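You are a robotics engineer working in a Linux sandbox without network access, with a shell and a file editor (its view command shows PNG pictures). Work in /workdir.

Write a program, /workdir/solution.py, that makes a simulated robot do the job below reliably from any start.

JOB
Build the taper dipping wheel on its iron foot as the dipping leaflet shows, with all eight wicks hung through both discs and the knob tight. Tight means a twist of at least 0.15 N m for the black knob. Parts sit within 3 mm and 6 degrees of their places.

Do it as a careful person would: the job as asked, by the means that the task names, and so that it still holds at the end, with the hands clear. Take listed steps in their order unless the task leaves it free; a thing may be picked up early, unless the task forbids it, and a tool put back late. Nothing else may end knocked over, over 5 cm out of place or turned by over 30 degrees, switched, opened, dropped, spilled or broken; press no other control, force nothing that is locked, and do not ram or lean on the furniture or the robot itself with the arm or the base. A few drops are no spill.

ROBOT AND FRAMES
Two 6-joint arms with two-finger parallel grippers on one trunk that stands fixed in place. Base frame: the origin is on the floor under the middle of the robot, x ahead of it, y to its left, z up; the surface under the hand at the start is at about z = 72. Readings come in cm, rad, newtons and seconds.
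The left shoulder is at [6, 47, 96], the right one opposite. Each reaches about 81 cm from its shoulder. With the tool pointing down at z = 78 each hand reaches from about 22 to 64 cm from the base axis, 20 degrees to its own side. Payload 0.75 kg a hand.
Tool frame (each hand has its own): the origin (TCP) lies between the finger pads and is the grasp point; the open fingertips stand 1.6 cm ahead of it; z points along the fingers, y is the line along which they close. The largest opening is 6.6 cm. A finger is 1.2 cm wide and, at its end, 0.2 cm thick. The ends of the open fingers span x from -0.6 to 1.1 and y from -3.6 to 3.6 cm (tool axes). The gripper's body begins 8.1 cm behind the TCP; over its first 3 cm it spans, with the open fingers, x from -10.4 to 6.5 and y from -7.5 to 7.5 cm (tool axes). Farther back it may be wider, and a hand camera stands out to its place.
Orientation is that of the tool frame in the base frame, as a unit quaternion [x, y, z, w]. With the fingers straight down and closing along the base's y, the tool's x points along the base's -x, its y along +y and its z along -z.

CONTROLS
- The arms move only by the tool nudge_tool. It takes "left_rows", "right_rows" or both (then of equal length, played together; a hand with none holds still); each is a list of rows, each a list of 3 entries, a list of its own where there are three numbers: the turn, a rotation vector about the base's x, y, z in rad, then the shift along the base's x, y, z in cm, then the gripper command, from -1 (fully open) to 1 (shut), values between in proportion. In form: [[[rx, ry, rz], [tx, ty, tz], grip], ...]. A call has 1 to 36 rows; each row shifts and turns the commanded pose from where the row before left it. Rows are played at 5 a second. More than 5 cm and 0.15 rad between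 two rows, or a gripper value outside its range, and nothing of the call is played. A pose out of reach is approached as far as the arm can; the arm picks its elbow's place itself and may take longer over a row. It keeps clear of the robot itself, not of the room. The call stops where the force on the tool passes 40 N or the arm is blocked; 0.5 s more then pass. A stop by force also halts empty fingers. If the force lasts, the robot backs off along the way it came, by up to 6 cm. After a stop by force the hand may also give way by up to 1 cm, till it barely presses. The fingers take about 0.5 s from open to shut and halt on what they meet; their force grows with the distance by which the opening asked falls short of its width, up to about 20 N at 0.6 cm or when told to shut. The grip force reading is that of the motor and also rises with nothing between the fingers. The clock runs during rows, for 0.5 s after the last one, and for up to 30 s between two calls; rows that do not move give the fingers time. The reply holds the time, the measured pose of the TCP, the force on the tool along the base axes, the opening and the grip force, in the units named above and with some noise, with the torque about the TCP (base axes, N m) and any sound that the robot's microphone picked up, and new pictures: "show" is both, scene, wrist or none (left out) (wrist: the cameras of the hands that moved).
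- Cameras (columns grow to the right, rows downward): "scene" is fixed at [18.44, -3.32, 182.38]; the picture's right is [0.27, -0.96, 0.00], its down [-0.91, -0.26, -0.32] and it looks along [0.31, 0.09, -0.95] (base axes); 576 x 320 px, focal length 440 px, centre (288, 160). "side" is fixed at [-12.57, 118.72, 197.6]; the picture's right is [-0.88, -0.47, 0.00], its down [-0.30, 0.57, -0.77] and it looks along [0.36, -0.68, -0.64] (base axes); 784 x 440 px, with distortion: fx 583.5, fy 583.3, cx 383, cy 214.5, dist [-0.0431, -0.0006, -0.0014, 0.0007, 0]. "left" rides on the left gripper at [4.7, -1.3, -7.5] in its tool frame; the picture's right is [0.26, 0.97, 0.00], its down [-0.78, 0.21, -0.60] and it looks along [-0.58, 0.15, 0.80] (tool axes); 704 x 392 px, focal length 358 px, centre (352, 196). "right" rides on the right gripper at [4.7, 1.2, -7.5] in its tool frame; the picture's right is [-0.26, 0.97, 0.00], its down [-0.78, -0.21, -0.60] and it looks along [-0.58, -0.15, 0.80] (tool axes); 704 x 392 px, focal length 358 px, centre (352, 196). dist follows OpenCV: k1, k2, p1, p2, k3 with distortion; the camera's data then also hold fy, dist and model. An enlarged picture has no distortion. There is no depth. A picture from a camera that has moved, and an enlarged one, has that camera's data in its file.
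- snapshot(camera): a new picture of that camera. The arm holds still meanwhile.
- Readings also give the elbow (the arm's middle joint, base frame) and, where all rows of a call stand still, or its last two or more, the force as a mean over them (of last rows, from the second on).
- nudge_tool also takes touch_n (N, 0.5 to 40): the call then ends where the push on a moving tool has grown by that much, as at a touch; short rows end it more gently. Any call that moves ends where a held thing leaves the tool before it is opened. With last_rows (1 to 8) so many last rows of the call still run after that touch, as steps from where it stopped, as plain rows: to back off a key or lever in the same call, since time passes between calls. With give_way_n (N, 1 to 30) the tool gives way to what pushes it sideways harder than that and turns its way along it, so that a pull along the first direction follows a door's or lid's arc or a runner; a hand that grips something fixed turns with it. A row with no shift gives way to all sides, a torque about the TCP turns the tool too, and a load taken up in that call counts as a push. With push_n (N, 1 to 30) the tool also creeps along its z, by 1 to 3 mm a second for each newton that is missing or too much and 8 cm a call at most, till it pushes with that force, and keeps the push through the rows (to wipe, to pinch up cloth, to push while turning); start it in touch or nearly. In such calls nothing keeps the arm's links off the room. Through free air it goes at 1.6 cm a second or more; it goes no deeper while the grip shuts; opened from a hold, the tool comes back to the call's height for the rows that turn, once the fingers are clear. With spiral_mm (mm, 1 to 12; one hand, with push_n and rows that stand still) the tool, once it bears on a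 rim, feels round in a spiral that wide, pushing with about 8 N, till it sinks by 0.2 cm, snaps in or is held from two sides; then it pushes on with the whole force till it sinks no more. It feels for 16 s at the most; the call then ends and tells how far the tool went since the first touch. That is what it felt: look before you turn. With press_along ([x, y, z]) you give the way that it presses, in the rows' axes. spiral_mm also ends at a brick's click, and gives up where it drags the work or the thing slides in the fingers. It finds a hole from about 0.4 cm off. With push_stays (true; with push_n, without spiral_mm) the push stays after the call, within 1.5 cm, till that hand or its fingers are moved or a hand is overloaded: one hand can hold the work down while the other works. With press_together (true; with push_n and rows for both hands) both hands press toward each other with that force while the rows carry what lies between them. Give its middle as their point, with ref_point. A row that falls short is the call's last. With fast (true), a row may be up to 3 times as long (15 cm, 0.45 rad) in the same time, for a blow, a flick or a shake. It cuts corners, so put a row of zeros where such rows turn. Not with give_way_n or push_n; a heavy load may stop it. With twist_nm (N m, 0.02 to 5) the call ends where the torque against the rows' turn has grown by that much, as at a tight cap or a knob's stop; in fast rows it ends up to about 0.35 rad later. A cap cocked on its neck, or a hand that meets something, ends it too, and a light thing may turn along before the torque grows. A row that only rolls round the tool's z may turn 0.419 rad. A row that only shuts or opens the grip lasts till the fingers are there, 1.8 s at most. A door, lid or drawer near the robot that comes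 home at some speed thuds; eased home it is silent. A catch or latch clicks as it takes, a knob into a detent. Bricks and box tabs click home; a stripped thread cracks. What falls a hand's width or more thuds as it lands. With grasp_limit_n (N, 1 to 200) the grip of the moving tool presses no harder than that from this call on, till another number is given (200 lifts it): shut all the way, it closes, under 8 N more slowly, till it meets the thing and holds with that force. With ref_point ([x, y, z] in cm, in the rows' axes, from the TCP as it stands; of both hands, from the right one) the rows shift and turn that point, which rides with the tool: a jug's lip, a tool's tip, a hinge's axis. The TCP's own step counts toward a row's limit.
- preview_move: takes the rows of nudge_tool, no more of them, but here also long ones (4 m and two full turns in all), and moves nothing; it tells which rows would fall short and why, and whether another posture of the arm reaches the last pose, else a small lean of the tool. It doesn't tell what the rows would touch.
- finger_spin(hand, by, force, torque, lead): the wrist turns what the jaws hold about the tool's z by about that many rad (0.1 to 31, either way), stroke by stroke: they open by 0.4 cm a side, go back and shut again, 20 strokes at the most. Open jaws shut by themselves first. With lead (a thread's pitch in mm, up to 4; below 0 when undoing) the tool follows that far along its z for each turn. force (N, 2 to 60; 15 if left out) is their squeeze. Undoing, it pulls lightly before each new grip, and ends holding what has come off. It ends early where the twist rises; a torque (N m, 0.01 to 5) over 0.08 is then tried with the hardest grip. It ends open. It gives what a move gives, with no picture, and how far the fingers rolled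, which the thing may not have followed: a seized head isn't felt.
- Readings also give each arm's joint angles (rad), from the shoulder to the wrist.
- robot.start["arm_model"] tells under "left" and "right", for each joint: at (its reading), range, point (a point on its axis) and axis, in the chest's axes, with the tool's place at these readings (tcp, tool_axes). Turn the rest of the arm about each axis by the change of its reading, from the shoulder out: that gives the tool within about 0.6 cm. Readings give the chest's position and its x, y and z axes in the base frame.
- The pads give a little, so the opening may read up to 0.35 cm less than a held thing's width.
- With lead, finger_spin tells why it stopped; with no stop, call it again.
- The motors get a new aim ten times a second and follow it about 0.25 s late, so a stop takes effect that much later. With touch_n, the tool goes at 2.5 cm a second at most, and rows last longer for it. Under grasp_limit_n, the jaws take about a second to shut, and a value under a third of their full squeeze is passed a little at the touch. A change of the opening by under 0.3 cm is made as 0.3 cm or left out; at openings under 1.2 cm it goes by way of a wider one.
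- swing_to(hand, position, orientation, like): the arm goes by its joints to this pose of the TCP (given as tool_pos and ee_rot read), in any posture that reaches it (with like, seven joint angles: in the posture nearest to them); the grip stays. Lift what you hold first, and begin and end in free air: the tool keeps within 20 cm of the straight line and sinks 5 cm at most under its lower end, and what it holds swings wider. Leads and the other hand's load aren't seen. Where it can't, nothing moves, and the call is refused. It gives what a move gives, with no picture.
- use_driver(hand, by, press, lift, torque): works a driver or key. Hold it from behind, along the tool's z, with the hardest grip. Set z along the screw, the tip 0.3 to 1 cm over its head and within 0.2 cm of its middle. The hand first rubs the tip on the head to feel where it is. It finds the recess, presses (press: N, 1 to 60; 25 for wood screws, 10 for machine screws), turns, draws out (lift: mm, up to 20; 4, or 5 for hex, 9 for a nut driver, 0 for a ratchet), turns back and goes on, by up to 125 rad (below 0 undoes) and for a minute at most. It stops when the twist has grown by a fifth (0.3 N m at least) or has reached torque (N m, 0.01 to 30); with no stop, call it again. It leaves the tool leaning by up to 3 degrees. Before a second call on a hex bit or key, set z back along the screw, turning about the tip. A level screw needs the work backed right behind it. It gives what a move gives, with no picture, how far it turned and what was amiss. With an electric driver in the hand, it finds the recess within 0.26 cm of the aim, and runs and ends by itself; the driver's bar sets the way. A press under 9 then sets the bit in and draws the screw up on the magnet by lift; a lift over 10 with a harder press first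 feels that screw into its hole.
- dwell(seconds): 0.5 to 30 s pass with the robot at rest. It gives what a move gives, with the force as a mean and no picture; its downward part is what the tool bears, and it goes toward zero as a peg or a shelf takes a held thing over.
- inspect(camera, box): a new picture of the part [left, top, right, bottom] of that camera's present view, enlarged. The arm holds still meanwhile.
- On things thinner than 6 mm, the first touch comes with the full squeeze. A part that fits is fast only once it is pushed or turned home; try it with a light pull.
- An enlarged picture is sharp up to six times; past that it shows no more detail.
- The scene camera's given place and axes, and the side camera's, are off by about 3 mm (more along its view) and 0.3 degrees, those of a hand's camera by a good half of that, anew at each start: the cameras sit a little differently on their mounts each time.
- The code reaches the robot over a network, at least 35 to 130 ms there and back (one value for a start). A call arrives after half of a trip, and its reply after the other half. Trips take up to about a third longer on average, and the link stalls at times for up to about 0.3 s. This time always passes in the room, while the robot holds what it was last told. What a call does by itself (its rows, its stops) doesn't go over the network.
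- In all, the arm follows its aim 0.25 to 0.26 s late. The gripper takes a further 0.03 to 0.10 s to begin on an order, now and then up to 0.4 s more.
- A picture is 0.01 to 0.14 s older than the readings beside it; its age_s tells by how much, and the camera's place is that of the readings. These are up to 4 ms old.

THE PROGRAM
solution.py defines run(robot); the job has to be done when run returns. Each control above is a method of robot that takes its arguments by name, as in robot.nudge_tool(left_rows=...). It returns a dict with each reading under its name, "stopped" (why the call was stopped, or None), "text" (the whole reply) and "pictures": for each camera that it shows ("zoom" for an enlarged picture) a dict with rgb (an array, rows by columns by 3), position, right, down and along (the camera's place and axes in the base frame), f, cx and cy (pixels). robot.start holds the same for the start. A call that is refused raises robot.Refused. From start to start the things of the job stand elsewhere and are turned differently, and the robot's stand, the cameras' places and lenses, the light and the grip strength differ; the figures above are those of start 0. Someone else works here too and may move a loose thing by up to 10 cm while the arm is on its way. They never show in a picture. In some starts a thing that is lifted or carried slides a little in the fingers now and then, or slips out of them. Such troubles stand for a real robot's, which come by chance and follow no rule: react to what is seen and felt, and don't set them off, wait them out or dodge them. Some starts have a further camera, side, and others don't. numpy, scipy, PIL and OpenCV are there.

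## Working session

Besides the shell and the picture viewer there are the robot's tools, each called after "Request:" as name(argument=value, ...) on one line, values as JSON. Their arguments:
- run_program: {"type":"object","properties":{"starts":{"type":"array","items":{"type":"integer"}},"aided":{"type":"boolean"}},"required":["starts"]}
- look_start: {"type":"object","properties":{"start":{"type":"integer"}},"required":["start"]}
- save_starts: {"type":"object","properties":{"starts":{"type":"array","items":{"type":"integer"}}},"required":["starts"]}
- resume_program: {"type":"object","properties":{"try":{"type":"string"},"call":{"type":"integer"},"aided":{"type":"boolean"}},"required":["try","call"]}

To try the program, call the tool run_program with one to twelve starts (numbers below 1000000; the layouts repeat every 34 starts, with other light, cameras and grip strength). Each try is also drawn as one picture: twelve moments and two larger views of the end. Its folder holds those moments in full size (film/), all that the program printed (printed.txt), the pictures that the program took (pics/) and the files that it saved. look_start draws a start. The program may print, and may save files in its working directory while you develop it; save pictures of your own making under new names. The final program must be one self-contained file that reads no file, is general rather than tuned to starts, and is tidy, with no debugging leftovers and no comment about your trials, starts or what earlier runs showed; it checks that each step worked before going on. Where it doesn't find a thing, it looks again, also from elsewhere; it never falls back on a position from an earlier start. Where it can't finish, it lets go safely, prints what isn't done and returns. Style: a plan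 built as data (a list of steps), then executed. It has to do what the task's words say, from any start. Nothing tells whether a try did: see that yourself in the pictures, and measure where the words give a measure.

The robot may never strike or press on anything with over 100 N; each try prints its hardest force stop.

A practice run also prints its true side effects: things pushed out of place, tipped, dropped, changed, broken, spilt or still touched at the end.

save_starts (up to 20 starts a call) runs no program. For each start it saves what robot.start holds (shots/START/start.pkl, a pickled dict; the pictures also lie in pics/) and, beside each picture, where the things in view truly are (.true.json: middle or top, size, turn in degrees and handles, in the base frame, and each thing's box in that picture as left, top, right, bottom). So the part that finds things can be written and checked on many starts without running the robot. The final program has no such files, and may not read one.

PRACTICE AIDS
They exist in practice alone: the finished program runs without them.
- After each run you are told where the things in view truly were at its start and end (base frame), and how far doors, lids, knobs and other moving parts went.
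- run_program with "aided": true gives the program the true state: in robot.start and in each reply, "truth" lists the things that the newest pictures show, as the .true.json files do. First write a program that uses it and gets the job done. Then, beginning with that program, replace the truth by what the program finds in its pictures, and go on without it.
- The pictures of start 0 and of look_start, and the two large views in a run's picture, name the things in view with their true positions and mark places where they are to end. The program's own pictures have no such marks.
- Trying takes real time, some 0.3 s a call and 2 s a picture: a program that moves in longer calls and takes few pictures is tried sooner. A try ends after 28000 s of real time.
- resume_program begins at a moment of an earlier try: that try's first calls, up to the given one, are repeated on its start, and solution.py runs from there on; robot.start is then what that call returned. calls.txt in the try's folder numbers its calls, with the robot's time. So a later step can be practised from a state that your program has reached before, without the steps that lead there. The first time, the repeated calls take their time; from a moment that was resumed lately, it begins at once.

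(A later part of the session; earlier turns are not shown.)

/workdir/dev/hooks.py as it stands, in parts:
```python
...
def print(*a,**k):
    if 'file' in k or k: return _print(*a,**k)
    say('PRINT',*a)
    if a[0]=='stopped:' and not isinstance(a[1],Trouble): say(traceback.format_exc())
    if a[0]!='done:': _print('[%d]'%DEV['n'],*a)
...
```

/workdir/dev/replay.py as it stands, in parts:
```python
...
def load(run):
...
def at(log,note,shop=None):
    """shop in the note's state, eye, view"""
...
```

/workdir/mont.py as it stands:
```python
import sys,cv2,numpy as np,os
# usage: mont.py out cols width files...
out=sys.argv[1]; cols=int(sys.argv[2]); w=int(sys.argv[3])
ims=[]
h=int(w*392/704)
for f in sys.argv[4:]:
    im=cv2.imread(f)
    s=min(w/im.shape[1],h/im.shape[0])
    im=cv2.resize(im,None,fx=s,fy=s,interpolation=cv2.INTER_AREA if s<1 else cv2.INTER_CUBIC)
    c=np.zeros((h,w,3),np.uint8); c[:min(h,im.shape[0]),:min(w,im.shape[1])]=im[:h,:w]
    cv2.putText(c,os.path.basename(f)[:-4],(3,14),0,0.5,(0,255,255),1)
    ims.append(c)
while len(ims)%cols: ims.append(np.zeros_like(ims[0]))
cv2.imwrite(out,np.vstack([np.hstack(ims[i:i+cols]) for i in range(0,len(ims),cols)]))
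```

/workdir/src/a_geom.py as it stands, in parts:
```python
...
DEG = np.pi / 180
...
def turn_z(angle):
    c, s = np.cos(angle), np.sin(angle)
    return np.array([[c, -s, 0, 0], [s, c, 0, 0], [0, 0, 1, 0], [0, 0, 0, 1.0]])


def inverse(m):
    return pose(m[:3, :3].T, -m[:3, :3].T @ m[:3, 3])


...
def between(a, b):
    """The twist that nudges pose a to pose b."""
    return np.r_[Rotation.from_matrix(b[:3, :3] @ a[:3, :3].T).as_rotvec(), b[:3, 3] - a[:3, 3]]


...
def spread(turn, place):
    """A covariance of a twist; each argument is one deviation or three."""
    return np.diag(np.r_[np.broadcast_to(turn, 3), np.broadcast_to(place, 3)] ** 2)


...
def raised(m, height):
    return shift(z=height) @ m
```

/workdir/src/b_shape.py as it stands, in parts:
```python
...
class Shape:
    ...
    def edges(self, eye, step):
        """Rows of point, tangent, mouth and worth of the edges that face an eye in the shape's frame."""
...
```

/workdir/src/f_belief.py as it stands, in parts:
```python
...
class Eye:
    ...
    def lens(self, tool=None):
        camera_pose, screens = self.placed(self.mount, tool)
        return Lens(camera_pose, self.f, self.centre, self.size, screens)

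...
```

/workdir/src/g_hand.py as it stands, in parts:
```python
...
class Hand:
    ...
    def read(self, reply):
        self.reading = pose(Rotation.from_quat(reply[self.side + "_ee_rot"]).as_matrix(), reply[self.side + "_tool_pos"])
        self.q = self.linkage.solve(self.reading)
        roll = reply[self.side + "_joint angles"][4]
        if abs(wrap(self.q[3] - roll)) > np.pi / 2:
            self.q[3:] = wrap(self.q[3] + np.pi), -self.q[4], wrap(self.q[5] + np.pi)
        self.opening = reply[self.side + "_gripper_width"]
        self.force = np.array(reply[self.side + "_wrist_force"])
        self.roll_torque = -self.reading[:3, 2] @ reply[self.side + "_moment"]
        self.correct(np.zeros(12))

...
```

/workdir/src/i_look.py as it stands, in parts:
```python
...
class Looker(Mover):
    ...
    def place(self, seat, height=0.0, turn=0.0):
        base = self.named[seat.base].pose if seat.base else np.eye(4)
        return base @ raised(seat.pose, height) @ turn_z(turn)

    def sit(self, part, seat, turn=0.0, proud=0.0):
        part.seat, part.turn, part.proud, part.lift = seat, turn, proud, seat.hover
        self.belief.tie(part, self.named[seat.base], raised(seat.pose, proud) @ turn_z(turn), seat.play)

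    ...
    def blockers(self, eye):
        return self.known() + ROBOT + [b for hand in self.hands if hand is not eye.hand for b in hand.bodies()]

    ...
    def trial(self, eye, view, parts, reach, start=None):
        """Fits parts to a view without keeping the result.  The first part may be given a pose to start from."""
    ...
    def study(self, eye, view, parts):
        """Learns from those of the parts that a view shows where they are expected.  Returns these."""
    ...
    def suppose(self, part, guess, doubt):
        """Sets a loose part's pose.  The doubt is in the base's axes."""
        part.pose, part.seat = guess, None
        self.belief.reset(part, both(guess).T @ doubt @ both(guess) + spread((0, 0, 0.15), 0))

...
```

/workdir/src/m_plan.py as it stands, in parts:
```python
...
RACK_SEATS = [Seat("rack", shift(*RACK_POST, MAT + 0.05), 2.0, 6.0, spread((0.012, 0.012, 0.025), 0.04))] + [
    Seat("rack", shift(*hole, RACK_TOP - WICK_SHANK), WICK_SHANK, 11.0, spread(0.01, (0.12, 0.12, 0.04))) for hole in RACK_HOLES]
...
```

```bash
cd /workdir && python3 mont.py /tmp/m.png 2 700 runs/020_start2/v0032*.jpg runs/020_start2/v0043_021.jpg runs/020_start2/v0045_022.jpg runs/020_start2/v0047_023.jpg; cat > /tmp/r1.py <<'EOF'
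exec(open('/workdir/dev/replay.py').read())
np.set_printoptions(precision=2,suppress=True,linewidth=200)
log=load('020_start2')
for note in log['notes']:
    if note['n'] in (45,47):
        shop,eye,view=at(log,note)
        post=shop.named['post']; rack=shop.named['rack']
        print(note['n'],note['parts'],post.seat is not None,post.lift)
        if post.pose is not None:
            m=inverse(shop.place(RACK_SEATS[0]))@post.pose; print(m[:3,3],between(np.eye(4),m)[:3]/DEG, np.sqrt(np.diag(shop.belief.cov[post.slot,post.slot])))
        if note['n']==45:
            shop.study(eye,view,[rack]); seat=RACK_SEATS[0]
            shop.sit(post,seat)
            f=shop.trial(eye,view,[post],0.45); print('seated',f.shares,f.surprise,f.lesson[2][6:])
            for h in np.arange(0,2.5,.6):
                shop.suppose(post,shop.place(seat,h),spread(0.05,0.5)); f=shop.trial(eye,view,[post],1.2); print(h,f.shares,f.surprise,f.lesson[2][6:9]/DEG,f.lesson[2][9:])
                f=shop.trial(eye,view,[post],.45); print('   ',f.shares,f.surprise,f.lesson[2][6:9]/DEG,f.lesson[2][9:])
EOF
python3 /tmp/r1.py
```

```text
45 [1, 9, 10, 11, 12, 13, 14, 15, 16] False 6.0
seated [np.float64(0.6924715715074304)] 11.582430037233156 [-0.   -0.    0.08 -0.07 -0.01  0.03]
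0.0 [np.float64(0.7274858950364398)] 1.6170585144572585 [ 0.13 -1.18  5.63] [-0.29 -0.07  0.4 ]
    [np.float64(0.7267206630654149)] 1.659548243918928 [ 0.14 -1.2   5.65] [-0.3  -0.07  0.41]
0.6 [np.float64(0.7232019786743652)] 1.2041533751681648 [ 0.17 -1.38  5.8 ] [-0.32 -0.07 -0.13]
    [np.float64(0.6254481508556411)] 3.3375134679810574 [ 0.45 -3.81  6.1 ] [-0.21 -0.05  0.46]
1.2 [np.float64(0.702024582167247)] 3.093990597943369 [-0.05  0.24  5.94] [-0.6  -0.13 -0.46]
    [np.float64(0.47518608539192336)] 3.2820883915732226 [ 0.23 -2.27  5.9 ] [-0.4  -0.09  0.6 ]
1.7999999999999998 [np.float64(0.5560502919609192)] 2.9350218615195214 [ 0.06 -0.51  6.01] [-0.62 -0.14 -0.37]
    [np.float64(0.4712232574492973)] 2.8412935777388832 [ 0.19 -2.34  6.03] [-0.44 -0.11  0.44]
2.4 [np.float64(0.5598559930944697)] 6.073483387789789 [ 0.05 -0.55  6.08] [-0.62 -0.14 -0.94]
    [np.float64(0.4384972477449566)] 2.359563212411117 [ 0.15 -1.47  5.82] [-0.46 -0.11  0.4 ]
47 [3] False 5.593106807209239
[-0.33 -0.05  0.41] [ 0.09 -1.2   5.67] [0.03 0.03 0.03 0.28 0.27 0.23]
```

View /tmp/m.png

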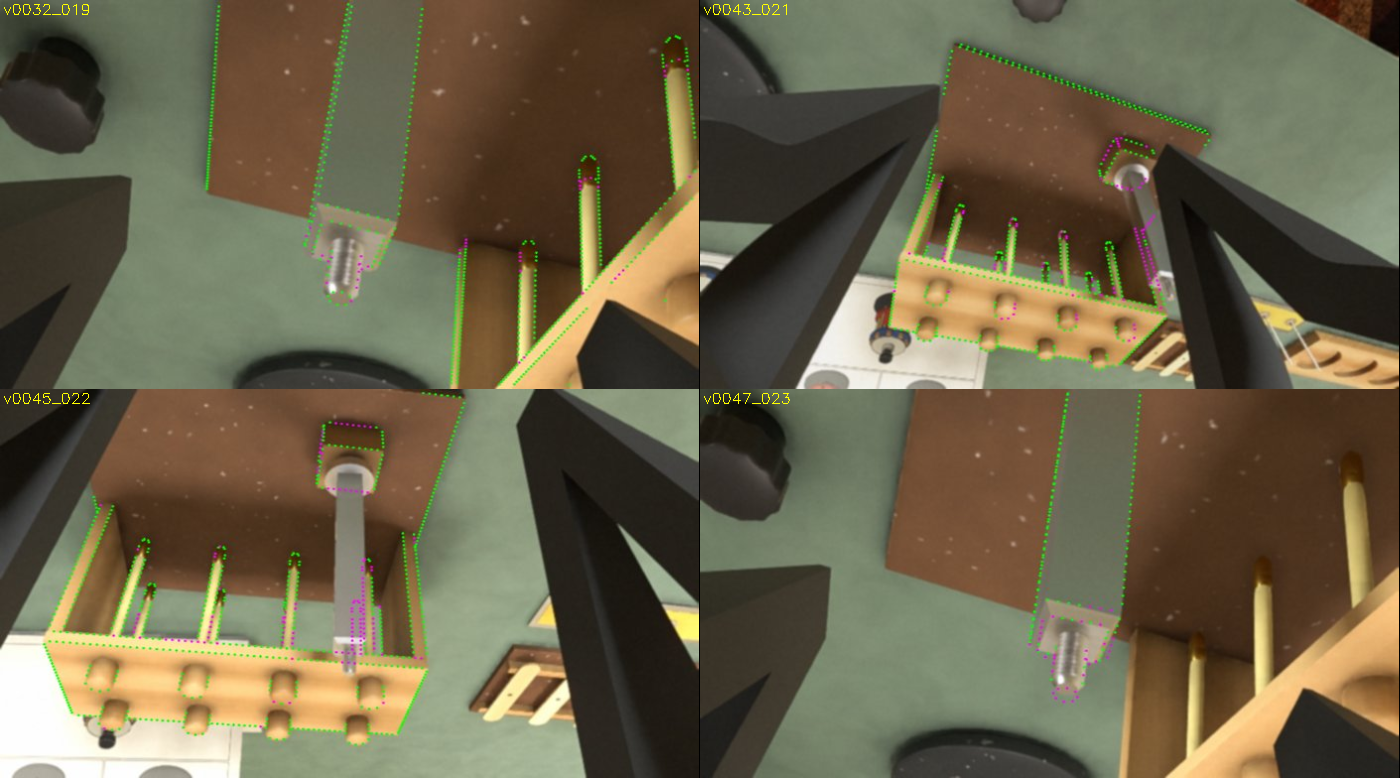

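```bash
cd /workdir && for r in runs/01[0-8]_start* runs/020_start{45,47,48,50,51,53}; do x=$(grep -E "INHAND|slipped|TRACKED|PRINT [a-z ]*: (the|no)" $r/say.txt 2>/dev/null | grep -v "done:" | cut -c1-100 | tr '\n' ';'); echo "$r: $x"; done
```

```text
runs/010_start1: 
runs/010_start4: 
runs/010_start7: 
runs/011_start1: 
runs/011_start4: 
runs/011_start7: 
runs/012_start1: [80 129s] PRINT sleeve: no grip takes the sleeve to its seat;[349 640s] PRINT wick: there is no clear way for the left hand;[355 652s] PRINT wick: there is no clear way for the left hand;[361 664s] PRINT wick: there is no clear way for the left hand;[367 676s] PRINT wick: there is no clear way for the left hand;[373 689s] PRINT wick: there is no clear way for the left hand;[379 701s] PRINT wick: there is no clear way for the left hand;[385 713s] PRINT wick: there is no clear way for the left hand;
runs/012_start4: [61 89s] PRINT red disc: the red disc has slipped out;[289 576s] PRINT wick: there is no clear way for the left hand;[295 589s] PRINT wick: there is no clear way for the left hand;[301 601s] PRINT wick: there is no clear way for the left hand;[307 614s] PRINT wick: there is no clear way for the left hand;[313 627s] PRINT wick: there is no clear way for the left hand;[319 640s] PRINT wick: there is no clear way for the left hand;[325 652s] PRINT wick: there is no clear way for the left hand;
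runs/012_start7: [52 72s] PRINT red disc: the left hand has no clear way back;[54 75s] PRINT red disc: the left hand has no clear way back;[56 78s] PRINT red disc: the left hand has no clear way back;[58 81s] PRINT red disc: the left hand has no clear way back;[60 84s] PRINT red disc: the left hand has no clear way back;[62 86s] PRINT red disc: the left hand has no clear way back;[64 89s] PRINT red disc: the left hand has no clear way back;
runs/013_start0: [79 136s] PRINT sleeve: the sleeve is not where it was;[106 192s] INHAND sleeve [0.07 0.45 0.21 0.12];[235 471s] PRINT wick: the wick is not where it was;[245 487s] PRINT wick: the wick is not where it was;[257 507s] PRINT wick: the wick is not where it was;[267 524s] PRINT wick: the wick is not where it was;[279 543s] PRINT wick: the wick is not where it was;[289 560s] PRINT wick: the wick is not where it was;[301 579s] PRINT wick: the wick is not where it was;[311 596s] PRINT wick: the wick is not where it was;
runs/013_start12: [78 128s] INHAND red disc [ 0.11 -0.15  0.39  0.03];
runs/013_start4: [38 59s] INHAND post [ 0.41 -0.01 -0.08  0.45];[43 72s] INHAND post [-0.58 -0.03 -0.02 -0.48];[46 76s] INHAND post [ 0.24  0.21 -0.06  0.41];[47 77s] INHAND post [ 0.32  0.19 -0.13  0.27];[50 82s] INHAND post [-1.38 -0.37 -1.7  -0.11];[53 86s] INHAND post [ 0.17  0.25 -0.67  0.09];[54 87s] INHAND post [-0.27  0.21 -0.06  0.3 ];[55 89s] INHAND post [ 0.32 -0.36 -1.34 -0.14];[57 91s] INHAND post [-0.23  0.12  1.35 -0.2 ];[68 111s] INHAND post [ 0.08 -0.27 -0.2   0.54];[70 114s] INHAND post [ 0.15 -0.17 -0.08  0.7 ];[76 122s] INHAND post [-0.3   0.33  0.64 -1.67];[94 165s] INHAND post [ 0.01  0.19  0.14 -0.59];[102 174s] PRINT post: the post does not go in;[109 198s] INHAND post [0.37 0.43 0.04 0.26];[116 217s] INHAND post [-0.37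 -0.04  0.07 -0.76];[349 729s] INHAND wick [ 0.03 -0.16  0.04  0.4 ];[356 747s] INHAND wick [-0.21  0.17 -0.   -0.33];
runs/013_start7: [152 271s] PRINT blue disc: the blue disc does not go in;
runs/014_start4: [419 875s] INHAND knob [-0.12  0.1   0.    0.54];
runs/015_start4: 
runs/016_start4: 
runs/017_start0: [43 69s] INHAND post [ 0.35  0.25 -2.69 -0.21];[88 158s] INHAND sleeve [-0.04  0.15  0.02 17.82];[144 273s] PRINT sleeve: the sleeve does not go in;[187 358s] PRINT sleeve: the sleeve does not go in;[228 438s] INHAND sleeve [-0.01  0.11  0.   -0.32];[234 452s] INHAND sleeve [-0.04  0.05  0.01  0.3 ];[237 456s] INHAND sleeve [-0.01  0.05  0.01 -0.32];[432 882s] INHAND wick [ 0.33 -0.25  0.12  0.43];[441 908s] INHAND wick [-0.28  0.21 -0.11 -0.41];[502 1042s] INHAND knob [ 0.01  0.02 -0.06  0.32];[746 1459s] PRINT stopped: not seen in place: sleeve;
runs/017_start15: [247 547s] PRINT wick: the wick cannot be seen over its seat;[301 646s] PRINT wick: the rack is nowhere to be seen;
runs/017_start16: [74 124s] PRINT red disc: the red disc is not where it was;[369 744s] INHAND knob [-0.04  0.13  0.07  0.45];[616 1156s] PRINT stopped: not seen in place: sleeve;
runs/017_start7: [383 758s] PRINT knob: the knob cannot be seen over its seat;[431 842s] PRINT knob: the rack is nowhere to be seen;
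runs/018_start0: [302 637s] INHAND wick [ 0.15 -0.28  0.06  0.42];[307 651s] INHAND wick [-0.24  0.15 -0.18 -0.38];[356 744s] INHAND white keeper [ 0.12 -0.03  0.68  0.1 ];[361 759s] INHAND white keeper [ 0.01 -0.02 -0.57 -0.1 ];
runs/018_start10: [346 722s] INHAND knob [-0.06 -0.05 -0.05  0.41];
runs/018_start12: [55 84s] INHAND post [ 0.51  0.15 -0.05  0.02];[162 315s] INHAND wick [ 0.38  0.01 -0.08 -0.01];[185 363s] INHAND wick [ 0.36 -0.03 -0.18  0.13];[208 408s] INHAND wick [ 0.36 -0.02 -0.16  0.05];[232 459s] INHAND wick [ 0.34 -0.05 -0.08  0.09];[280 568s] INHAND wick [ 0.39 -0.06 -0.21  0.07];[303 619s] INHAND wick [ 0.38  0.12 -0.12 -0.13];
runs/018_start15: [336 758s] INHAND knob [-0.04 -0.09 -0.11  0.31];
runs/018_start18: [353 745s] INHAND knob [-0.14 -0.11  0.1   0.59];[358 759s] INHAND knob [ 0.25  0.05  0.04 -0.31];
runs/018_start3: [85 127s] INHAND post [ 0.48 -0.09  0.03  0.16];[243 464s] INHAND wick [ 0.35 -0.   -0.1   0.02];[382 772s] INHAND knob [ 0.3  -0.22 -0.05  0.34];
runs/018_start5: [337 747s] INHAND knob [-0.18  0.04  0.02  0.51];
runs/018_start7: 
runs/020_start45: [352 754s] INHAND knob [ 0.07 -0.06 -0.05  0.57];
runs/020_start47: [139 290s] PRINT blue disc: the blue disc does not go in;[174 376s] PRINT blue disc: the blue disc does not go in;[427 908s] INHAND knob [-0.09 -0.06  0.05  0.33];
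runs/020_start48: 
runs/020_start50: 
runs/020_start51: [94 160s] PRINT sleeve: the sleeve is not where it was;[386 798s] INHAND knob [0.1  0.06 0.03 0.62];[391 811s] INHAND knob [-0.21 -0.1   0.37 -0.23];
runs/020_start53: [130 245s] INHAND blue disc [-0.09 -0.06  0.44  0.19];[131 245s] track blue disc TRACKED [ 0.03  0.14 -0.44] 2deg ['0.26/8', '0.82/0', '0.82/0', '0.82/0',;[132 248s] INHAND blue disc [ 0.04  0.13 -0.4  -0.2 ];[346 717s] INHAND white keeper [-0.07 -0.06  0.33 -0.04];[351 731s] INHAND white keeper [ 0.12  0.12 -0.36 -0.  ];[365 757s] INHAND knob [ 0.21 -0.01  0.07  0.78];
```

```bash
cd /workdir && awk -F'[][ ]' '/^\[/{n=$2} n>=106 && n<=200' runs/020_start47/say.txt | grep -E "^\[|blue|post" | grep -v "study" | cut -c1-150 | head -120
```

```text
[107 212s] track blue disc kept ['0.68/0', '0.68/0', '0.68/0', '0.68/0', '0.24/0'] err [-0.81  0.2  -0.12] yaw -44.5 tilt 0.3/0
      blue disc    ok  share 0.74 n 453 moved [-0.03 -0.08  0.03] 0.4deg  err [-0.83  0.13 -0.09] yaw -44.6 tilt 0.2/0
      post         ok  share 0.78 n  67 moved [-0.01  0.03 -0.  ] 0.6deg  err [-0.81  0.14 -0.1 ] yaw 0.6 tilt 0.3/0
[107 212s] glance True 3 az -109 offset [8.07 0.12]
[109 219s] track blue disc kept ['0.75/4', '0.75/1', '0.75/1', '0.75/1', '0.30/1'] err [-0.83  0.13 -0.09] yaw -44.6 tilt 0.2/0
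      blue disc    ok  share 0.80 n 402 moved [0.04 0.02 0.  ] 0.2deg  err [-0.79  0.14 -0.08] yaw -44.5 tilt 0.2/0
      post         ok  share 0.78 n  63 moved [-0.01 -0.09 -0.01] 0.3deg  err [-0.8   0.09 -0.12] yaw 0.6 tilt 0.1/0
[109 219s] glance True 4 az -19 offset [8.08 0.17]
[109 219s] sighted doubt 0.033 rel [ 0.01 -0.15  8.08] rot [-0.2 -0.  -0.1]
[112 223s] lined up rel [0.03 0.02 4.  ] rot [ 0.1 -0.2 -0. ]
[113 225s] slide to 2.60 False rel [-0.35 -0.42  3.9 ] rot [-1.1  1.2 -0.3] [ 3.1  4.  11. ]
[116 233s] track blue disc kept ['0.70/0', '0.70/0', '0.70/0', '0.70/0', '0.30/3'] err [-0.8   0.12 -0.07] yaw -44.5 tilt 1.5/2
      blue disc    ok  share 0.75 n 453 moved [ 0.02 -0.05 -0.04] 0.2deg  err [-0.78  0.07 -0.11] yaw -44.6 tilt 1.3/2
      post         ok  share 0.81 n  68 moved [-0.02  0.02  0.  ] 0.7deg  err [-0.84  0.06 -0.1 ] yaw 0.5 tilt 0.5/0
[116 233s] glance True 3 az -109 offset [7.74 0.63]
[118 240s] track blue disc kept ['0.74/4', '0.74/0', '0.74/0', '0.74/0', '0.26/1'] err [-0.78  0.07 -0.1 ] yaw -44.6 tilt 1.3/2
      blue disc    ok  share 0.80 n 403 moved [ 0.03  0.05 -0.01] 0.2deg  err [-0.76  0.12 -0.1 ] yaw -44.6 tilt 1.5/2
      post         ok  share 0.76 n  57 moved [-0.02 -0.06 -0.01] 0.5deg  err [-0.83  0.06 -0.11] yaw 0.4 tilt 0.1/0
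[118 240s] glance True 4 az -19 offset [7.76 0.64]
[118 240s] sighted doubt 0.033 rel [-0.39 -0.37  7.76] rot [-0.9  1.2 -0.1]
[120 244s] lined up rel [0.03 0.01 4.13] rot [-0.1 -0.   0.1]
[121 246s] slide to 2.60 False rel [-0.32 -0.28  3.78] rot [-0.8  0.9 -0.2] [-2.3 -3.8 10. ]
[124 254s] track blue disc kept ['0.69/0', '0.69/0', '0.69/0', '0.69/0', '0.23/1'] err [-0.81  0.15 -0.06] yaw -44.5 tilt 1.3/1
      blue disc    ok  share 0.74 n 453 moved [-0.04 -0.07  0.  ] 0.2deg  err [-0.85  0.09 -0.06] yaw -44.4 tilt 1.1/1
      post         ok  share 0.79 n  67 moved [-0.01  0.05 -0.  ] 0.6deg  err [-0.86  0.08 -0.1 ] yaw 0.6 tilt 0.3/0
[124 254s] glance True 3 az -109 offset [7.89 0.5 ]
[126 261s] track blue disc kept ['0.74/3', '0.74/0', '0.74/0', '0.74/0', '0.74/0'] err [-0.85  0.09 -0.06] yaw 44.6 tilt 1.1/1
      blue disc    ok  share 0.79 n 401 moved [0.02 0.04 0.01] 0.2deg  err [-0.83  0.12 -0.06] yaw 44.6 tilt 1.2/1
      post         ok  share 0.73 n  61 moved [-0.02 -0.05 -0.01] 0.4deg  err [-0.86  0.06 -0.11] yaw 0.4 tilt 0.1/0
[126 261s] glance True 4 az -19 offset [7.9  0.52]
[126 261s] sighted doubt 0.033 rel [-0.35 -0.26  7.9 ] rot [-0.8  1.   0.2]
[129 266s] lined up rel [0.   0.04 4.19] rot [-0.1 -0.1 -0.2]
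[130 267s] slide to 2.60 False rel [-0.29 -0.43  3.84] rot [-1.1  1.1 -0.1] [ 0.6  0.8 10.2]
[133 276s] track blue disc kept ['0.69/0', '0.69/0', '0.69/0', '0.69/0', '0.30/5'] err [-0.78  0.09 -0.07] yaw -44.6 tilt 1.4/2
      blue disc    ok  share 0.74 n 453 moved [-0.05  0.    0.  ] 0.3deg  err [-0.83  0.09 -0.07] yaw -44.5 tilt 1.2/2
      post         ok  share 0.79 n  67 moved [ 0.01  0.05 -0.  ] 0.5deg  err [-0.87  0.08 -0.1 ] yaw 0.4 tilt 0.2/0
[133 276s] glance True 3 az -109 offset [7.78 0.52]
[135 282s] track blue disc kept ['0.75/2', '0.75/0', '0.75/0', '0.75/0', '0.28/1'] err [-0.83  0.1  -0.07] yaw -44.5 tilt 1.2/2
      blue disc    ok  share 0.81 n 402 moved [0.02 0.03 0.  ] 0.2deg  err [-0.81  0.13 -0.07] yaw -44.5 tilt 1.3/2
      post         ok  share 0.77 n  56 moved [-0.02 -0.05 -0.01] 0.3deg  err [-0.87  0.07 -0.11] yaw 0.3 tilt 0.1/0
[135 282s] glance True 4 az -19 offset [7.8  0.55]
[135 282s] sighted doubt 0.033 rel [-0.27 -0.36  7.8 ] rot [-0.9  1.1  0.2]
[137 286s] lined up rel [ 0.06 -0.02  4.23] rot [ 0.1 -0.2  0.1]
[138 288s] slide to 2.60 False rel [-0.38 -0.36  3.85] rot [-0.9  1.  -0.1] [3.2 2.9 9.9]
[139 290s] PRINT blue disc: the blue disc does not go in
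[142 296s] WAY blue disc right lean 28 drop 0.0
[145 301s] track blue disc kept ['0.69/0', '0.69/0', '0.69/0', '0.69/0', '0.29/4'] err [-0.81  0.11 -0.14] yaw 44.8 tilt 0.2/0
      blue disc    ok  share 0.75 n 456 moved [ 0.04 -0.03  0.01] 0.2deg  err [-0.76  0.07 -0.13] yaw 44.8 tilt 0.0/0
      post         ok  share 0.68 n  61 moved [-0.03  0.05  0.01] 0.7deg  err [-0.88  0.02 -0.09] yaw 0.3 tilt 0.6/0
[145 301s] glance True 4 az -94 offset [8.01 0.16]
[147 308s] track blue disc kept ['0.74/1', '0.74/0', '0.74/0', '0.74/0', '0.21/1'] err [-0.76  0.06 -0.13] yaw 44.8 tilt 0.0/0
      blue disc    ok  share 0.77 n 418 moved [0.   0.03 0.01] 0.1deg  err [-0.75  0.09 -0.12] yaw 44.8 tilt 0.1/0
      post         ok  share 0.53 n  68 moved [-0.01 -0.03 -0.  ] 0.7deg  err [-0.89  0.05 -0.09] yaw -0.2 tilt 0.2/0
[147 308s] glance True 3 az -5 offset [8.02 0.13]
[147 308s] sighted doubt 0.033 rel [-0.11 -0.06  8.02] rot [ 0.   0.2 -0. ]
[148 311s] lined up rel [-0.03 -0.03  4.21] rot [ 0.  -0.2  0.1]
[149 313s] slide to 2.60 False rel [-0.35 -0.31  3.81] rot [-1.1  0.8 -0.1] [2.7 1.6 9.3]
[152 321s] track blue disc kept ['0.70/0', '0.70/0', '0.70/0', '0.70/0', '0.25/1'] err [-0.78  0.1  -0.03] yaw -44.8 tilt 1.2/1
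      blue disc    ok  share 0.74 n 453 moved [-0.04 -0.04 -0.01] 0.2deg  err [-0.82  0.07 -0.03] yaw -44.8 tilt 1.0/1
      post         ok  share 0.81 n  67 moved [ 0.02  0.03 -0.  ] 0.4deg  err [-0.89  0.06 -0.1 ] yaw 0.1 tilt 0.2/0
[152 321s] glance True 3 az -109 offset [7.82 0.52]
[154 328s] track blue disc kept ['0.74/2', '0.74/0', '0.74/0', '0.74/0', '0.26/2'] err [-0.82  0.08 -0.03] yaw -44.8 tilt 1.0/1
      blue disc    ok  share 0.80 n 401 moved [ 0.01  0.02 -0.01] 0.2deg  err [-0.81  0.1  -0.04] yaw -44.8 tilt 1.2/1
      post         ok  share 0.75 n  57 moved [-0.02 -0.04 -0.01] 0.4deg  err [-0.88  0.06 -0.11] yaw -0.0 tilt 0.1/0
[154 328s] glance True 4 az -19 offset [7.82 0.53]
[154 328s] sighted doubt 0.033 rel [-0.27 -0.34  7.82] rot [-1.   0.7  0.2]
[155 331s] lined up rel [ 0.06 -0.05  4.2 ] rot [0.  0.  0.3]
[156 332s] slide to 2.60 False rel [-0.34 -0.18  3.79] rot [-0.9  0.8  0.1] [0.7 0.2 8.5]
[159 340s] track blue disc kept ['0.69/0', '0.69/0', '0.69/0', '0.69/0', '0.25/1'] err [-0.84  0.08 -0.05] yaw -44.9 tilt 1.3/1
      blue disc    ok  share 0.74 n 452 moved [ 0.   -0.02  0.01] 0.2deg  err [-0.83  0.06 -0.04] yaw -44.8 tilt 1.1/1
      post         ok  share 0.78 n  67 moved [ 0.03  0.04 -0.  ] 0.4deg  err [-0.87  0.08 -0.1 ] yaw 0.4 tilt 0.1/0
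[159 340s] glance True 3 az -109 offset [8.01 0.46]
[161 348s] track blue disc kept ['0.75/3', '0.75/0', '0.75/0', '0.75/0', '0.27/2'] err [-0.83  0.06 -0.04] yaw -44.8 tilt 1.1/1
      blue disc    ok  share 0.80 n 403 moved [ 0.01  0.03 -0.  ] 0.2deg  err [-0.83  0.09 -0.04] yaw -44.9 tilt 1.3/1
      post         ok  share 0.73 n  63 moved [-0.03 -0.04 -0.01] 0.3deg  err [-0.88  0.07 -0.11] yaw 0.2 tilt 0.2/0
[161 348s] glance True 4 az -19 offset [8.02 0.47]
[161 348s] sighted doubt 0.033 rel [-0.34 -0.12  8.02] rot [-0.9  1.1 -0.1]
[162 350s] lined up rel [ 0.07 -0.    4.01] rot [-0.1 -0.1  0.1]
[163 352s] slide to 2.60 False rel [-0.23 -0.28  3.85] rot [-1.   0.8  0.1] [-1.7 -2.4  9.4]
[166 360s] track blue disc kept ['0.69/0', '0.69/0', '0.69/0', '0.69/0', '0.24/1'] err [-0.82  0.11 -0.04] yaw 44.8 tilt 0.8/1
      blue disc    ok  share 0.74 n 453 moved [ 0.01 -0.04  0.03] 0.2deg  err [-0.81  0.07 -0.01] yaw 44.9 tilt 0.7/1
      post         ok  share 0.77 n  67 moved [ 0.04  0.04 -0.  ] 0.4deg  err [-0.86  0.06 -0.1 ] yaw 0.1 tilt 0.3/0
[166 360s] glance True 3 az -109 offset [7.84 0.31]
[168 367s] track blue disc kept ['0.75/3', '0.75/0', '0.75/0', '0.75/0', '0.75/0'] err [-0.8   0.07 -0.01] yaw 44.9 tilt 0.7/1
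      blue disc    ok  share 0.81 n 402 moved [ 0.01  0.04 -0.01] 0.2deg  err [-0.79  0.11 -0.02] yaw 44.9 tilt 0.8/1
      post         ok  share 0.74 n  55 moved [-0.02 -0.03 -0.  ] 0.4deg  err [-0.85  0.08 -0.1 ] yaw -0.1 tilt 0.2/0
[168 367s] glance True 4 az -19 offset [7.83 0.3 ]
[168 367s] sighted doubt 0.033 rel [-0.03 -0.24  7.83] rot [-0.7  0.8  1. ]
[172 373s] lined up rel [ 0.02 -0.03  4.09] rot [-0.1 -0.2 -0.1]
[173 374s] slide to 2.60 False rel [-0.36 -0.36  3.87] rot [-1.  1. -0.] [2.3 2.1 9.8]
[174 376s] PRINT blue disc: the blue disc does not go in
[178 382s] WAY blue disc right lean 28 drop 0.0
[178 382s] WAY blue disc right lean 28 drop 0.0
[182 396s] slide to 0.05 True rel [0.13 0.01 0.04] rot [ 0.3 -0.4  0.1] [-1.4 -2.1  3.3]
[187 403s] recognise left blue disc [32.08  2.89] True ['0.82/0', '0.76/0', '0.55/0', '0.82/1'] err [-0.9   0.22  0.06] yaw 0.3 tilt 0.1/0
      blue disc    ok  share 0.92 n 791 moved [ 0.03 -0.02 -0.04] 0.1deg  err [-0.87  0.2   0.02] yaw 0.2 tilt 0.1/0
[189 406s] WAY blue disc right lean 28 drop 0.0
      blue disc    ok  share 0.91 n 723 moved [ 0.01 -0.03 -0.05] 0.1deg  err [-0.86  0.18 -0.03] yaw 0.3 tilt 0.1/0
[197 421s] took blue disc 2.86
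[200 432s] track blue disc kept ['0.75/0', '0.75/0', '0.75/0', '0.75/0', '0.75/0'] err [-0.85  0.1  -0.01] yaw -0.2 tilt 0.2/0
      blue disc    ok  share 0.80 n 446 moved [ 0.01 -0.07 -0.03] 0.5deg  err [-0.83  0.03 -0.04] yaw -0.2 tilt 0.7/0
      post         ok  share 0.76 n  67 moved [0.   0.03 0.  ] 0.4deg  err [-0.86  0.06 -0.08] yaw 0.2 tilt 0.2/0
[200 432s] glance True 3 az -109 offset [7.89 0.12]
```

```bash
cd /workdir && grep -H TWIST runs/020_*/say.txt | cut -c6-170; sed -n '/done: turn the wheel/,$p' runs/020_start4/say.txt | grep -E "^\[|wick" | cut -c1-130 | grep -E "^\[|NO|n  [0-9][0-9] " | head -50; sed -n '/^\[8[89] /,/^\[120 /p' runs/020_start51/say.txt | grep -E "^\[" | grep -v study | cut -c1-170
```

```text
020_start4/say.txt:[617 1177s] TWIST True -3.1 [('blue disc', -4.0), ('post', 177.0), ('knob', -50.0), ('foot', -90.0)]
020_start4/say.txt:[628 1195s] TWIST True -0.6 [('blue disc', -1.0), ('post', -180.0), ('knob', -47.0), ('foot', -90.0)]
020_start45/say.txt:[570 1116s] TWIST True -2.9 [('blue disc', -3.0), ('post', 177.0), ('knob', 19.0), ('foot', -90.0)]
020_start45/say.txt:[580 1134s] TWIST True -0.2 [('blue disc', 0.0), ('post', 180.0), ('knob', 22.0), ('foot', -90.0)]
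020_start47/say.txt:[655 1271s] TWIST True -2.8 [('blue disc', -3.0), ('post', -92.0), ('knob', 50.0), ('foot', -90.0)]
020_start47/say.txt:[665 1289s] TWIST True -0.4 [('blue disc', -1.0), ('post', -90.0), ('knob', 53.0), ('foot', -90.0)]
020_start48/say.txt:[593 1156s] TWIST True -3.3 [('blue disc', -3.0), ('post', -92.0), ('knob', 40.0), ('foot', -90.0)]
020_start48/say.txt:[603 1173s] TWIST True -0.4 [('blue disc', 0.0), ('post', -89.0), ('knob', 43.0), ('foot', -90.0)]
020_start50/say.txt:[589 1119s] TWIST True -5.0 [('blue disc', 175.0), ('post', 88.0), ('knob', -8.0), ('foot', -90.0)]
020_start50/say.txt:[600 1137s] TWIST True -1.5 [('blue disc', 180.0), ('post', 92.0), ('knob', -3.0), ('foot', -90.0)]
020_start50/say.txt:[611 1155s] TWIST True -0.4 [('blue disc', -179.0), ('post', 93.0), ('knob', -2.0), ('foot', -90.0)]
020_start51/say.txt:[613 1174s] TWIST True -6.5 [('blue disc', -96.0), ('post', 177.0), ('knob', 93.0), ('foot', -90.0)]
020_start51/say.txt:[626 1194s] TWIST True -2.7 [('blue disc', -92.0), ('post', -179.0), ('knob', 97.0), ('foot', -90.0)]
020_start51/say.txt:[639 1214s] TWIST True -1.0 [('blue disc', -90.0), ('post', -177.0), ('knob', 99.0), ('foot', -90.0)]
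020_start53/say.txt:[584 1109s] TWIST True -6.5 [('blue disc', -96.0), ('post', 177.0), ('knob', -37.0), ('foot', -90.0)]
020_start53/say.txt:[598 1138s] TWIST True -3.3 [('blue disc', -92.0), ('post', -179.0), ('knob', -33.0), ('foot', -90.0)]
020_start53/say.txt:[610 1165s] TWIST True -1.3 [('blue disc', -90.0), ('post', -177.0), ('knob', -31.0), ('foot', -90.0)]
020_start8/say.txt:[654 1225s] TWIST True -4.6 [('blue disc', 86.0), ('post', -93.0), ('knob', -26.0), ('foot', -90.0)]
020_start8/say.txt:[666 1252s] TWIST True -1.6 [('blue disc', 89.0), ('post', -90.0), ('knob', -23.0), ('foot', -90.0)]
020_start8/say.txt:[676 1269s] TWIST True -0.1 [('blue disc', 91.0), ('post', -88.0), ('knob', -21.0), ('foot', -90.0)]
[628 1195s] PRINT done: turn the wheel square with its foot
[630 1200s] study right reach 0.85 0.7s
      wick         ok  share 0.67 n  45 moved [-0.06  0.08 -0.02] 1.4deg  err [-0.2  -0.23  0.04] yaw -29.7 tilt 0.1/0
      wick         ok  share 0.59 n  43 moved [-0.22 -0.01 -0.05] 1.5deg  err [-0.24 -0.22  0.01] yaw 0.3 tilt 0.5/0
      wick         NO  share 0.34 n  46 moved [-0.05  0.14 -0.03] 1.4deg  err [-0.28 -0.08  0.03] yaw -0.7 tilt 0.3/0
      wick         ok  share 0.83 n  29 moved [ 0.14  0.12 -0.  ] 1.4deg  err [-0.16 -0.12  0.06] yaw 0.3 tilt 0.2/0
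[632 1206s] study left reach 0.85 0.7s
      wick         ok  share 0.71 n  41 moved [-0.13  0.21 -0.02] 1.8deg  err [-0.23 -0.07  0.04] yaw -30.2 tilt 0.2/0
      wick         NO  share 0.13 n  18 moved [-0.04 -0.16 -0.02] 1.8deg  err [-0.05 -0.28  0.04] yaw -1.2 tilt 0.1/0
      wick         ok  share 0.80 n  45 moved [ 0.09  0.02 -0.02] 1.9deg  err [-0.12 -0.15  0.04] yaw 0.9 tilt 0.5/0
      wick         ok  share 0.77 n  33 moved [ 0.08 -0.11 -0.03] 1.8deg  err [-0.14 -0.35  0.03] yaw 18.8 tilt 0.1/0
      wick         ok  share 0.86 n  46 moved [ 0.01  0.12 -0.02] 1.9deg  err [-0.27 -0.02  0.04] yaw -0.1 tilt 0.6/0
[634 1211s] study right reach 0.85 0.5s
      wick         ok  share 0.56 n  30 moved [-0.12  0.09  0.01] 1.3deg  err [-0.22 -0.25  0.07] yaw -29.5 tilt 0.6/0
      wick         ok  share 0.67 n  47 moved [-0.26 -0.1  -0.04] 1.6deg  err [-0.3  -0.4   0.02] yaw 0.5 tilt 1.0/0
      wick         ok  share 0.72 n  45 moved [-0.08  0.01 -0.02] 1.4deg  err [-0.28 -0.22  0.04] yaw -0.5 tilt 0.7/0
      wick         ok  share 0.56 n  43 moved [-0.16 -0.12 -0.03] 1.4deg  err [-0.26 -0.48  0.02] yaw -13.5 tilt 0.7/0
[636 1216s] study left reach 0.85 0.4s
      wick         ok  share 0.78 n  45 moved [-0.08  0.02 -0.02] 0.8deg  err [-0.2  -0.19  0.04] yaw -29.0 tilt 0.4/0
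      wick         ok  share 0.75 n  41 moved [ 0.03  0.05 -0.02] 0.7deg  err [-0.15 -0.13  0.03] yaw 2.0 tilt 0.2/0
      wick         ok  share 0.83 n  30 moved [-0.03  0.03 -0.01] 0.7deg  err [-0.26 -0.09  0.04] yaw -0.0 tilt 0.2/0
      wick         ok  share 0.86 n  47 moved [ 0.06  0.04 -0.02] 0.9deg  err [-0.27 -0.11  0.04] yaw 1.0 tilt 0.5/0
[638 1220s] study right reach 0.85 0.8s
      wick         ok  share 0.67 n  44 moved [0.06 0.2  0.01] 0.5deg  err [-0.06 -0.08  0.07] yaw -28.6 tilt 0.4/0
      wick         NO  share 0.22 n  41 moved [ 0.01  0.06 -0.03] 0.4deg  err [-0.03 -0.15  0.03] yaw 1.4 tilt 0.3/0
      wick         ok  share 0.71 n  45 moved [ 0.11  0.12 -0.01] 0.3deg  err [-0.11 -0.03  0.05] yaw 0.4 tilt 0.2/0
      wick         ok  share 0.80 n  29 moved [0.06 0.07 0.01] 0.4deg  err [-0.21 -0.13  0.07] yaw 1.4 tilt 0.4/0
[640 1223s] study left reach 0.85 0.4s
      wick         ok  share 0.74 n  45 moved [-0.11  0.05 -0.02] 0.6deg  err [-0.21 -0.17  0.03] yaw -28.9 tilt 0.2/0
      wick         ok  share 0.72 n  43 moved [-0.01  0.07 -0.02] 0.6deg  err [-0.16 -0.11  0.04] yaw 2.1 tilt 0.3/0
      wick         ok  share 0.80 n  30 moved [-0.04  0.03 -0.02] 0.5deg  err [-0.25 -0.09  0.04] yaw 0.1 tilt 0.1/0
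      wick         ok  share 0.82 n  47 moved [-0.08  0.1  -0.02] 0.6deg  err [-0.37 -0.04  0.03] yaw 1.1 tilt 0.3/0
[640 1223s] PRINT stopped: not seen in place: wick
[644 1233s] PRINT not done: check the whole wheel
[644 1233s] cpu 131
```

```bash
cd /workdir && python3 mont.py /tmp/m.png 2 700 runs/020_start4/v0630*.jpg runs/020_start4/v0632*.jpg runs/020_start4/v0634*.jpg runs/020_start4/v0638*.jpg; grep -E "^\[(8[5-9]|9[0-9]|10[0-9]|11[0-9]) " runs/020_start51/say.txt | grep -v study | cut -c1-170
```

```text
[87 147s] slide to 0.00 True rel [ 0.08 -0.03  0.06] rot [-0.1 -0.  -0.2] [1.3 1.8 2. ]
[90 151s] CONFIRMED red disc rel [-0.    0.01 -0.01] rot [0.  0.  0.1] err [ 0.54  0.18 -0.07] yaw -0.3 tilt 0.2/0
[90 151s] PRINT done: slide the red disc onto the post
[92 155s] ends ['0.75/0', '0.75/12', '0.74/11', '0.53/4', '0.53/2', '0.53/15'] err [ 0.54  0.08 -0.03] yaw 0.2 tilt 0.3/0
[92 155s] WAY sleeve right lean 28 drop 0.0
[94 160s] PRINT sleeve: the sleeve is not where it was
[101 170s] recognise right sleeve [ 46.97 -24.04] True ['0.75/0', '0.75/1', '0.74/2', '0.75/6'] err [ 0.5   0.15 -0.13] yaw -0.2 tilt 0.3/0
[105 175s] ends ['0.76/0', '0.77/11', '0.76/12', '0.56/4', '0.56/15', '0.55/15'] err [ 0.46  0.15 -0.03] yaw 0.2 tilt 0.3/0
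[105 175s] WAY sleeve right lean 28 drop 0.0
[111 187s] took sleeve 2.66
[115 201s] glance True 3 az -124 offset [10.94  0.03]
[117 208s] glance True 3 az -34 offset [11.    0.08]
[117 208s] sighted doubt 0.031 rel [-0.03 -0.09 11.  ] rot [ 0.3 -0.   0.5]
[119 211s] lined up rel [-0.04 -0.04  8.85] rot [-0.   0.2 -0.4]
```

View /tmp/m.png

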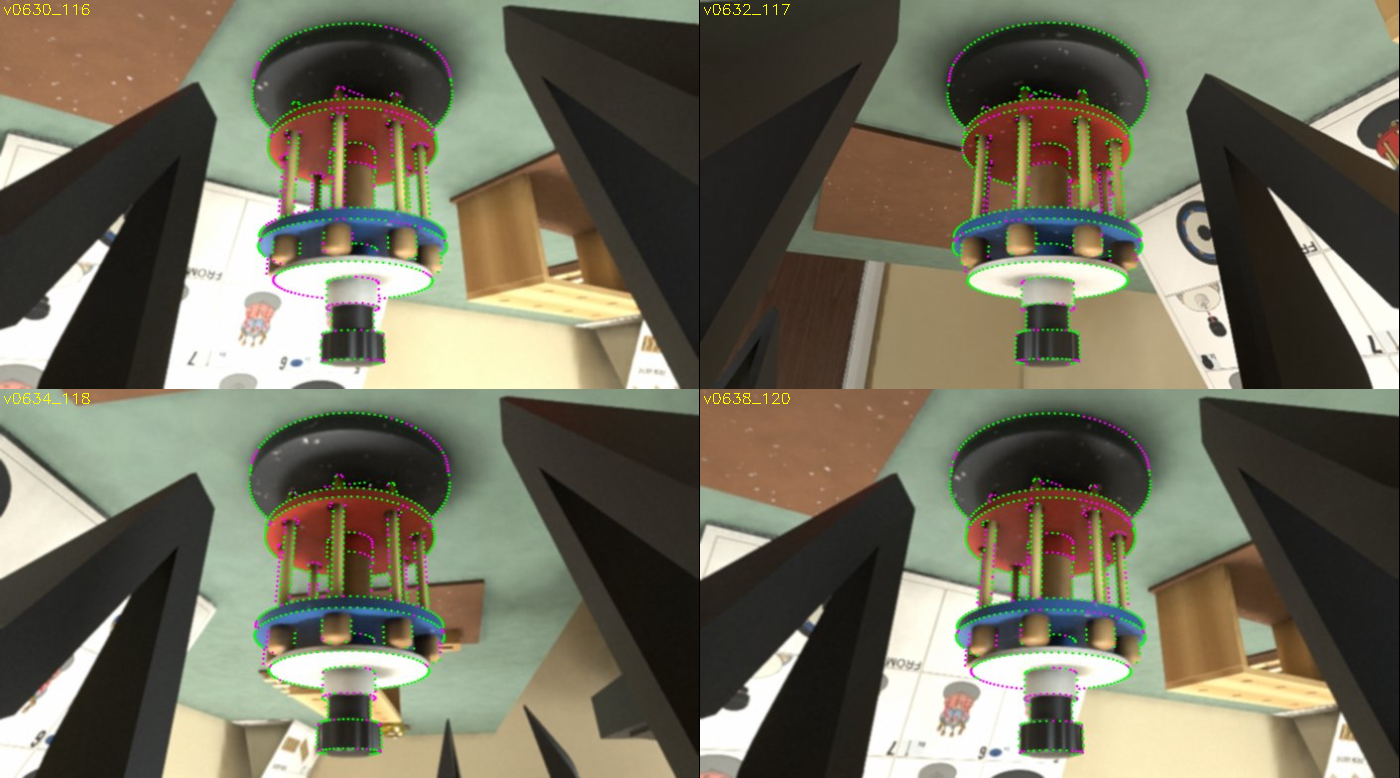

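```bash
cd /workdir && cat > /tmp/r2.py <<'EOF'
exec(open('/workdir/dev/replay.py').read())
import glob
np.set_printoptions(precision=2,suppress=True,linewidth=200)
for run in sorted(os.path.basename(p) for p in glob.glob('runs/020_*')+glob.glob('runs/018_*')):
    log=load(run); out=[]
    done=set()
    for note in log['notes']:
        if note['kind']=='study' and len(note['parts'])==1 and note['parts'][0] in (4,5,6) and note['parts'][0] not in done:
            done.add(note['parts'][0])
            shop,eye,view=at(log,note); part=shop.parts[note['parts'][0]]
            if not shop.study(eye,view,[part]): out.append(part.name[:4]+' unseen'); continue
            p=part.pose; r=[]
            for a in (0,22.5,45,67.5):
                shop.suppose(part,p@turn_z(a*DEG),spread(0.03,0.4)); f=shop.trial(eye,view,[part],1.2); r.append('%.2f'%f.merit)
            out.append(part.name[:4]+' '+' '.join(r))
    # rack seen by the holding hand after the lift
    note=next(n for n in log['notes'] if n['kind']=='study' and any(h['load'] is not None for h in n['state']['hands']))
    shop,_,_=at(log,note); hand=shop.left if shop.left.load else shop.right; post=hand.load
    tool=raised(shop.place(RACK_SEATS[0])@turn_z(0),6)
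    k=next(i for i,c in enumerate(log['calls']) if 1.0<c[2].get(hand.side+'_gripper_width',9)<1.6)
    hand.read(log['calls'][k+1][2]); lens=hand.eye.lens()
    print(run,' | '.join(out),'rack edges %.0f'%lens.edges(shop.named['rack'],shop.blockers(hand.eye))[:,7].sum())
EOF
python3 /tmp/r2.py
```

```text
018_start0 red  0.92 0.57 0.84 0.56 | blue 0.92 0.56 0.84 0.57 | whit 0.91 0.91 0.77 0.91 rack edges 104
018_start10 red  0.89 0.56 0.82 0.54 | blue 0.86 0.55 0.80 0.55 | whit 0.90 0.90 0.77 0.90 rack edges 64
018_start12 red  0.89 0.55 0.82 0.53 | blue 0.86 0.54 0.78 0.53 | whit 0.88 0.88 0.75 0.88 rack edges 62
018_start15 red  0.87 0.54 0.81 0.53 | blue 0.86 0.53 0.79 0.53 | whit 0.84 0.84 0.71 0.84 rack edges 97
018_start18 red  0.91 0.55 0.83 0.55 | blue 0.87 0.55 0.79 0.55 | whit 0.91 0.91 0.77 0.91 rack edges 75
018_start3 red  0.93 0.57 0.85 0.56 | blue 0.93 0.56 0.85 0.56 | whit 0.83 0.83 0.69 0.84 rack edges 0
018_start5 red  0.90 0.55 0.82 0.54 | blue 0.89 0.55 0.81 0.54 | whit 0.90 0.90 0.76 0.90 rack edges 80
018_start7 red  0.90 0.56 0.82 0.55 | blue 0.86 0.55 0.79 0.55 | whit 0.90 0.90 0.77 0.90 rack edges 0
020_start2 red  0.91 0.55 0.83 0.55 | blue 0.90 0.56 0.82 0.56 | whit 0.92 0.92 0.79 0.92 rack edges 69
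020_start4 red  0.84 0.53 0.78 0.52 | blue 0.84 0.55 0.77 0.54 | whit 0.80 0.80 0.66 0.80 rack edges 26
020_start45 red  0.88 0.53 0.81 0.53 | blue 0.87 0.54 0.79 0.55 | whit 0.91 0.91 0.78 0.91 rack edges 86
020_start47 red  0.89 0.55 0.82 0.54 | blue 0.79 0.54 0.85 0.56 | whit 0.84 0.84 0.71 0.83 rack edges 88
020_start48 red  0.92 0.56 0.84 0.54 | blue 0.91 0.56 0.83 0.54 | whit 0.88 0.88 0.74 0.88 rack edges 71
020_start50 red  0.93 0.57 0.85 0.55 | blue 0.93 0.58 0.85 0.56 | whit 0.93 0.93 0.80 0.93 rack edges 0
020_start51 red  0.82 0.53 0.77 0.53 | blue 0.80 0.51 0.74 0.52 | whit 0.76 0.76 0.66 0.76 rack edges 73
020_start53 red  0.89 0.55 0.81 0.54 | blue 0.87 0.54 0.79 0.54 | whit 0.90 0.90 0.77 0.90 rack edges 98Traceback (most recent call last):
  File "/tmp/r2.py", line 17, in <module>
    note=next(n for n in log['notes'] if n['kind']=='study' and any(h['load'] is not None for h in n['state']['hands']))
StopIteration
```

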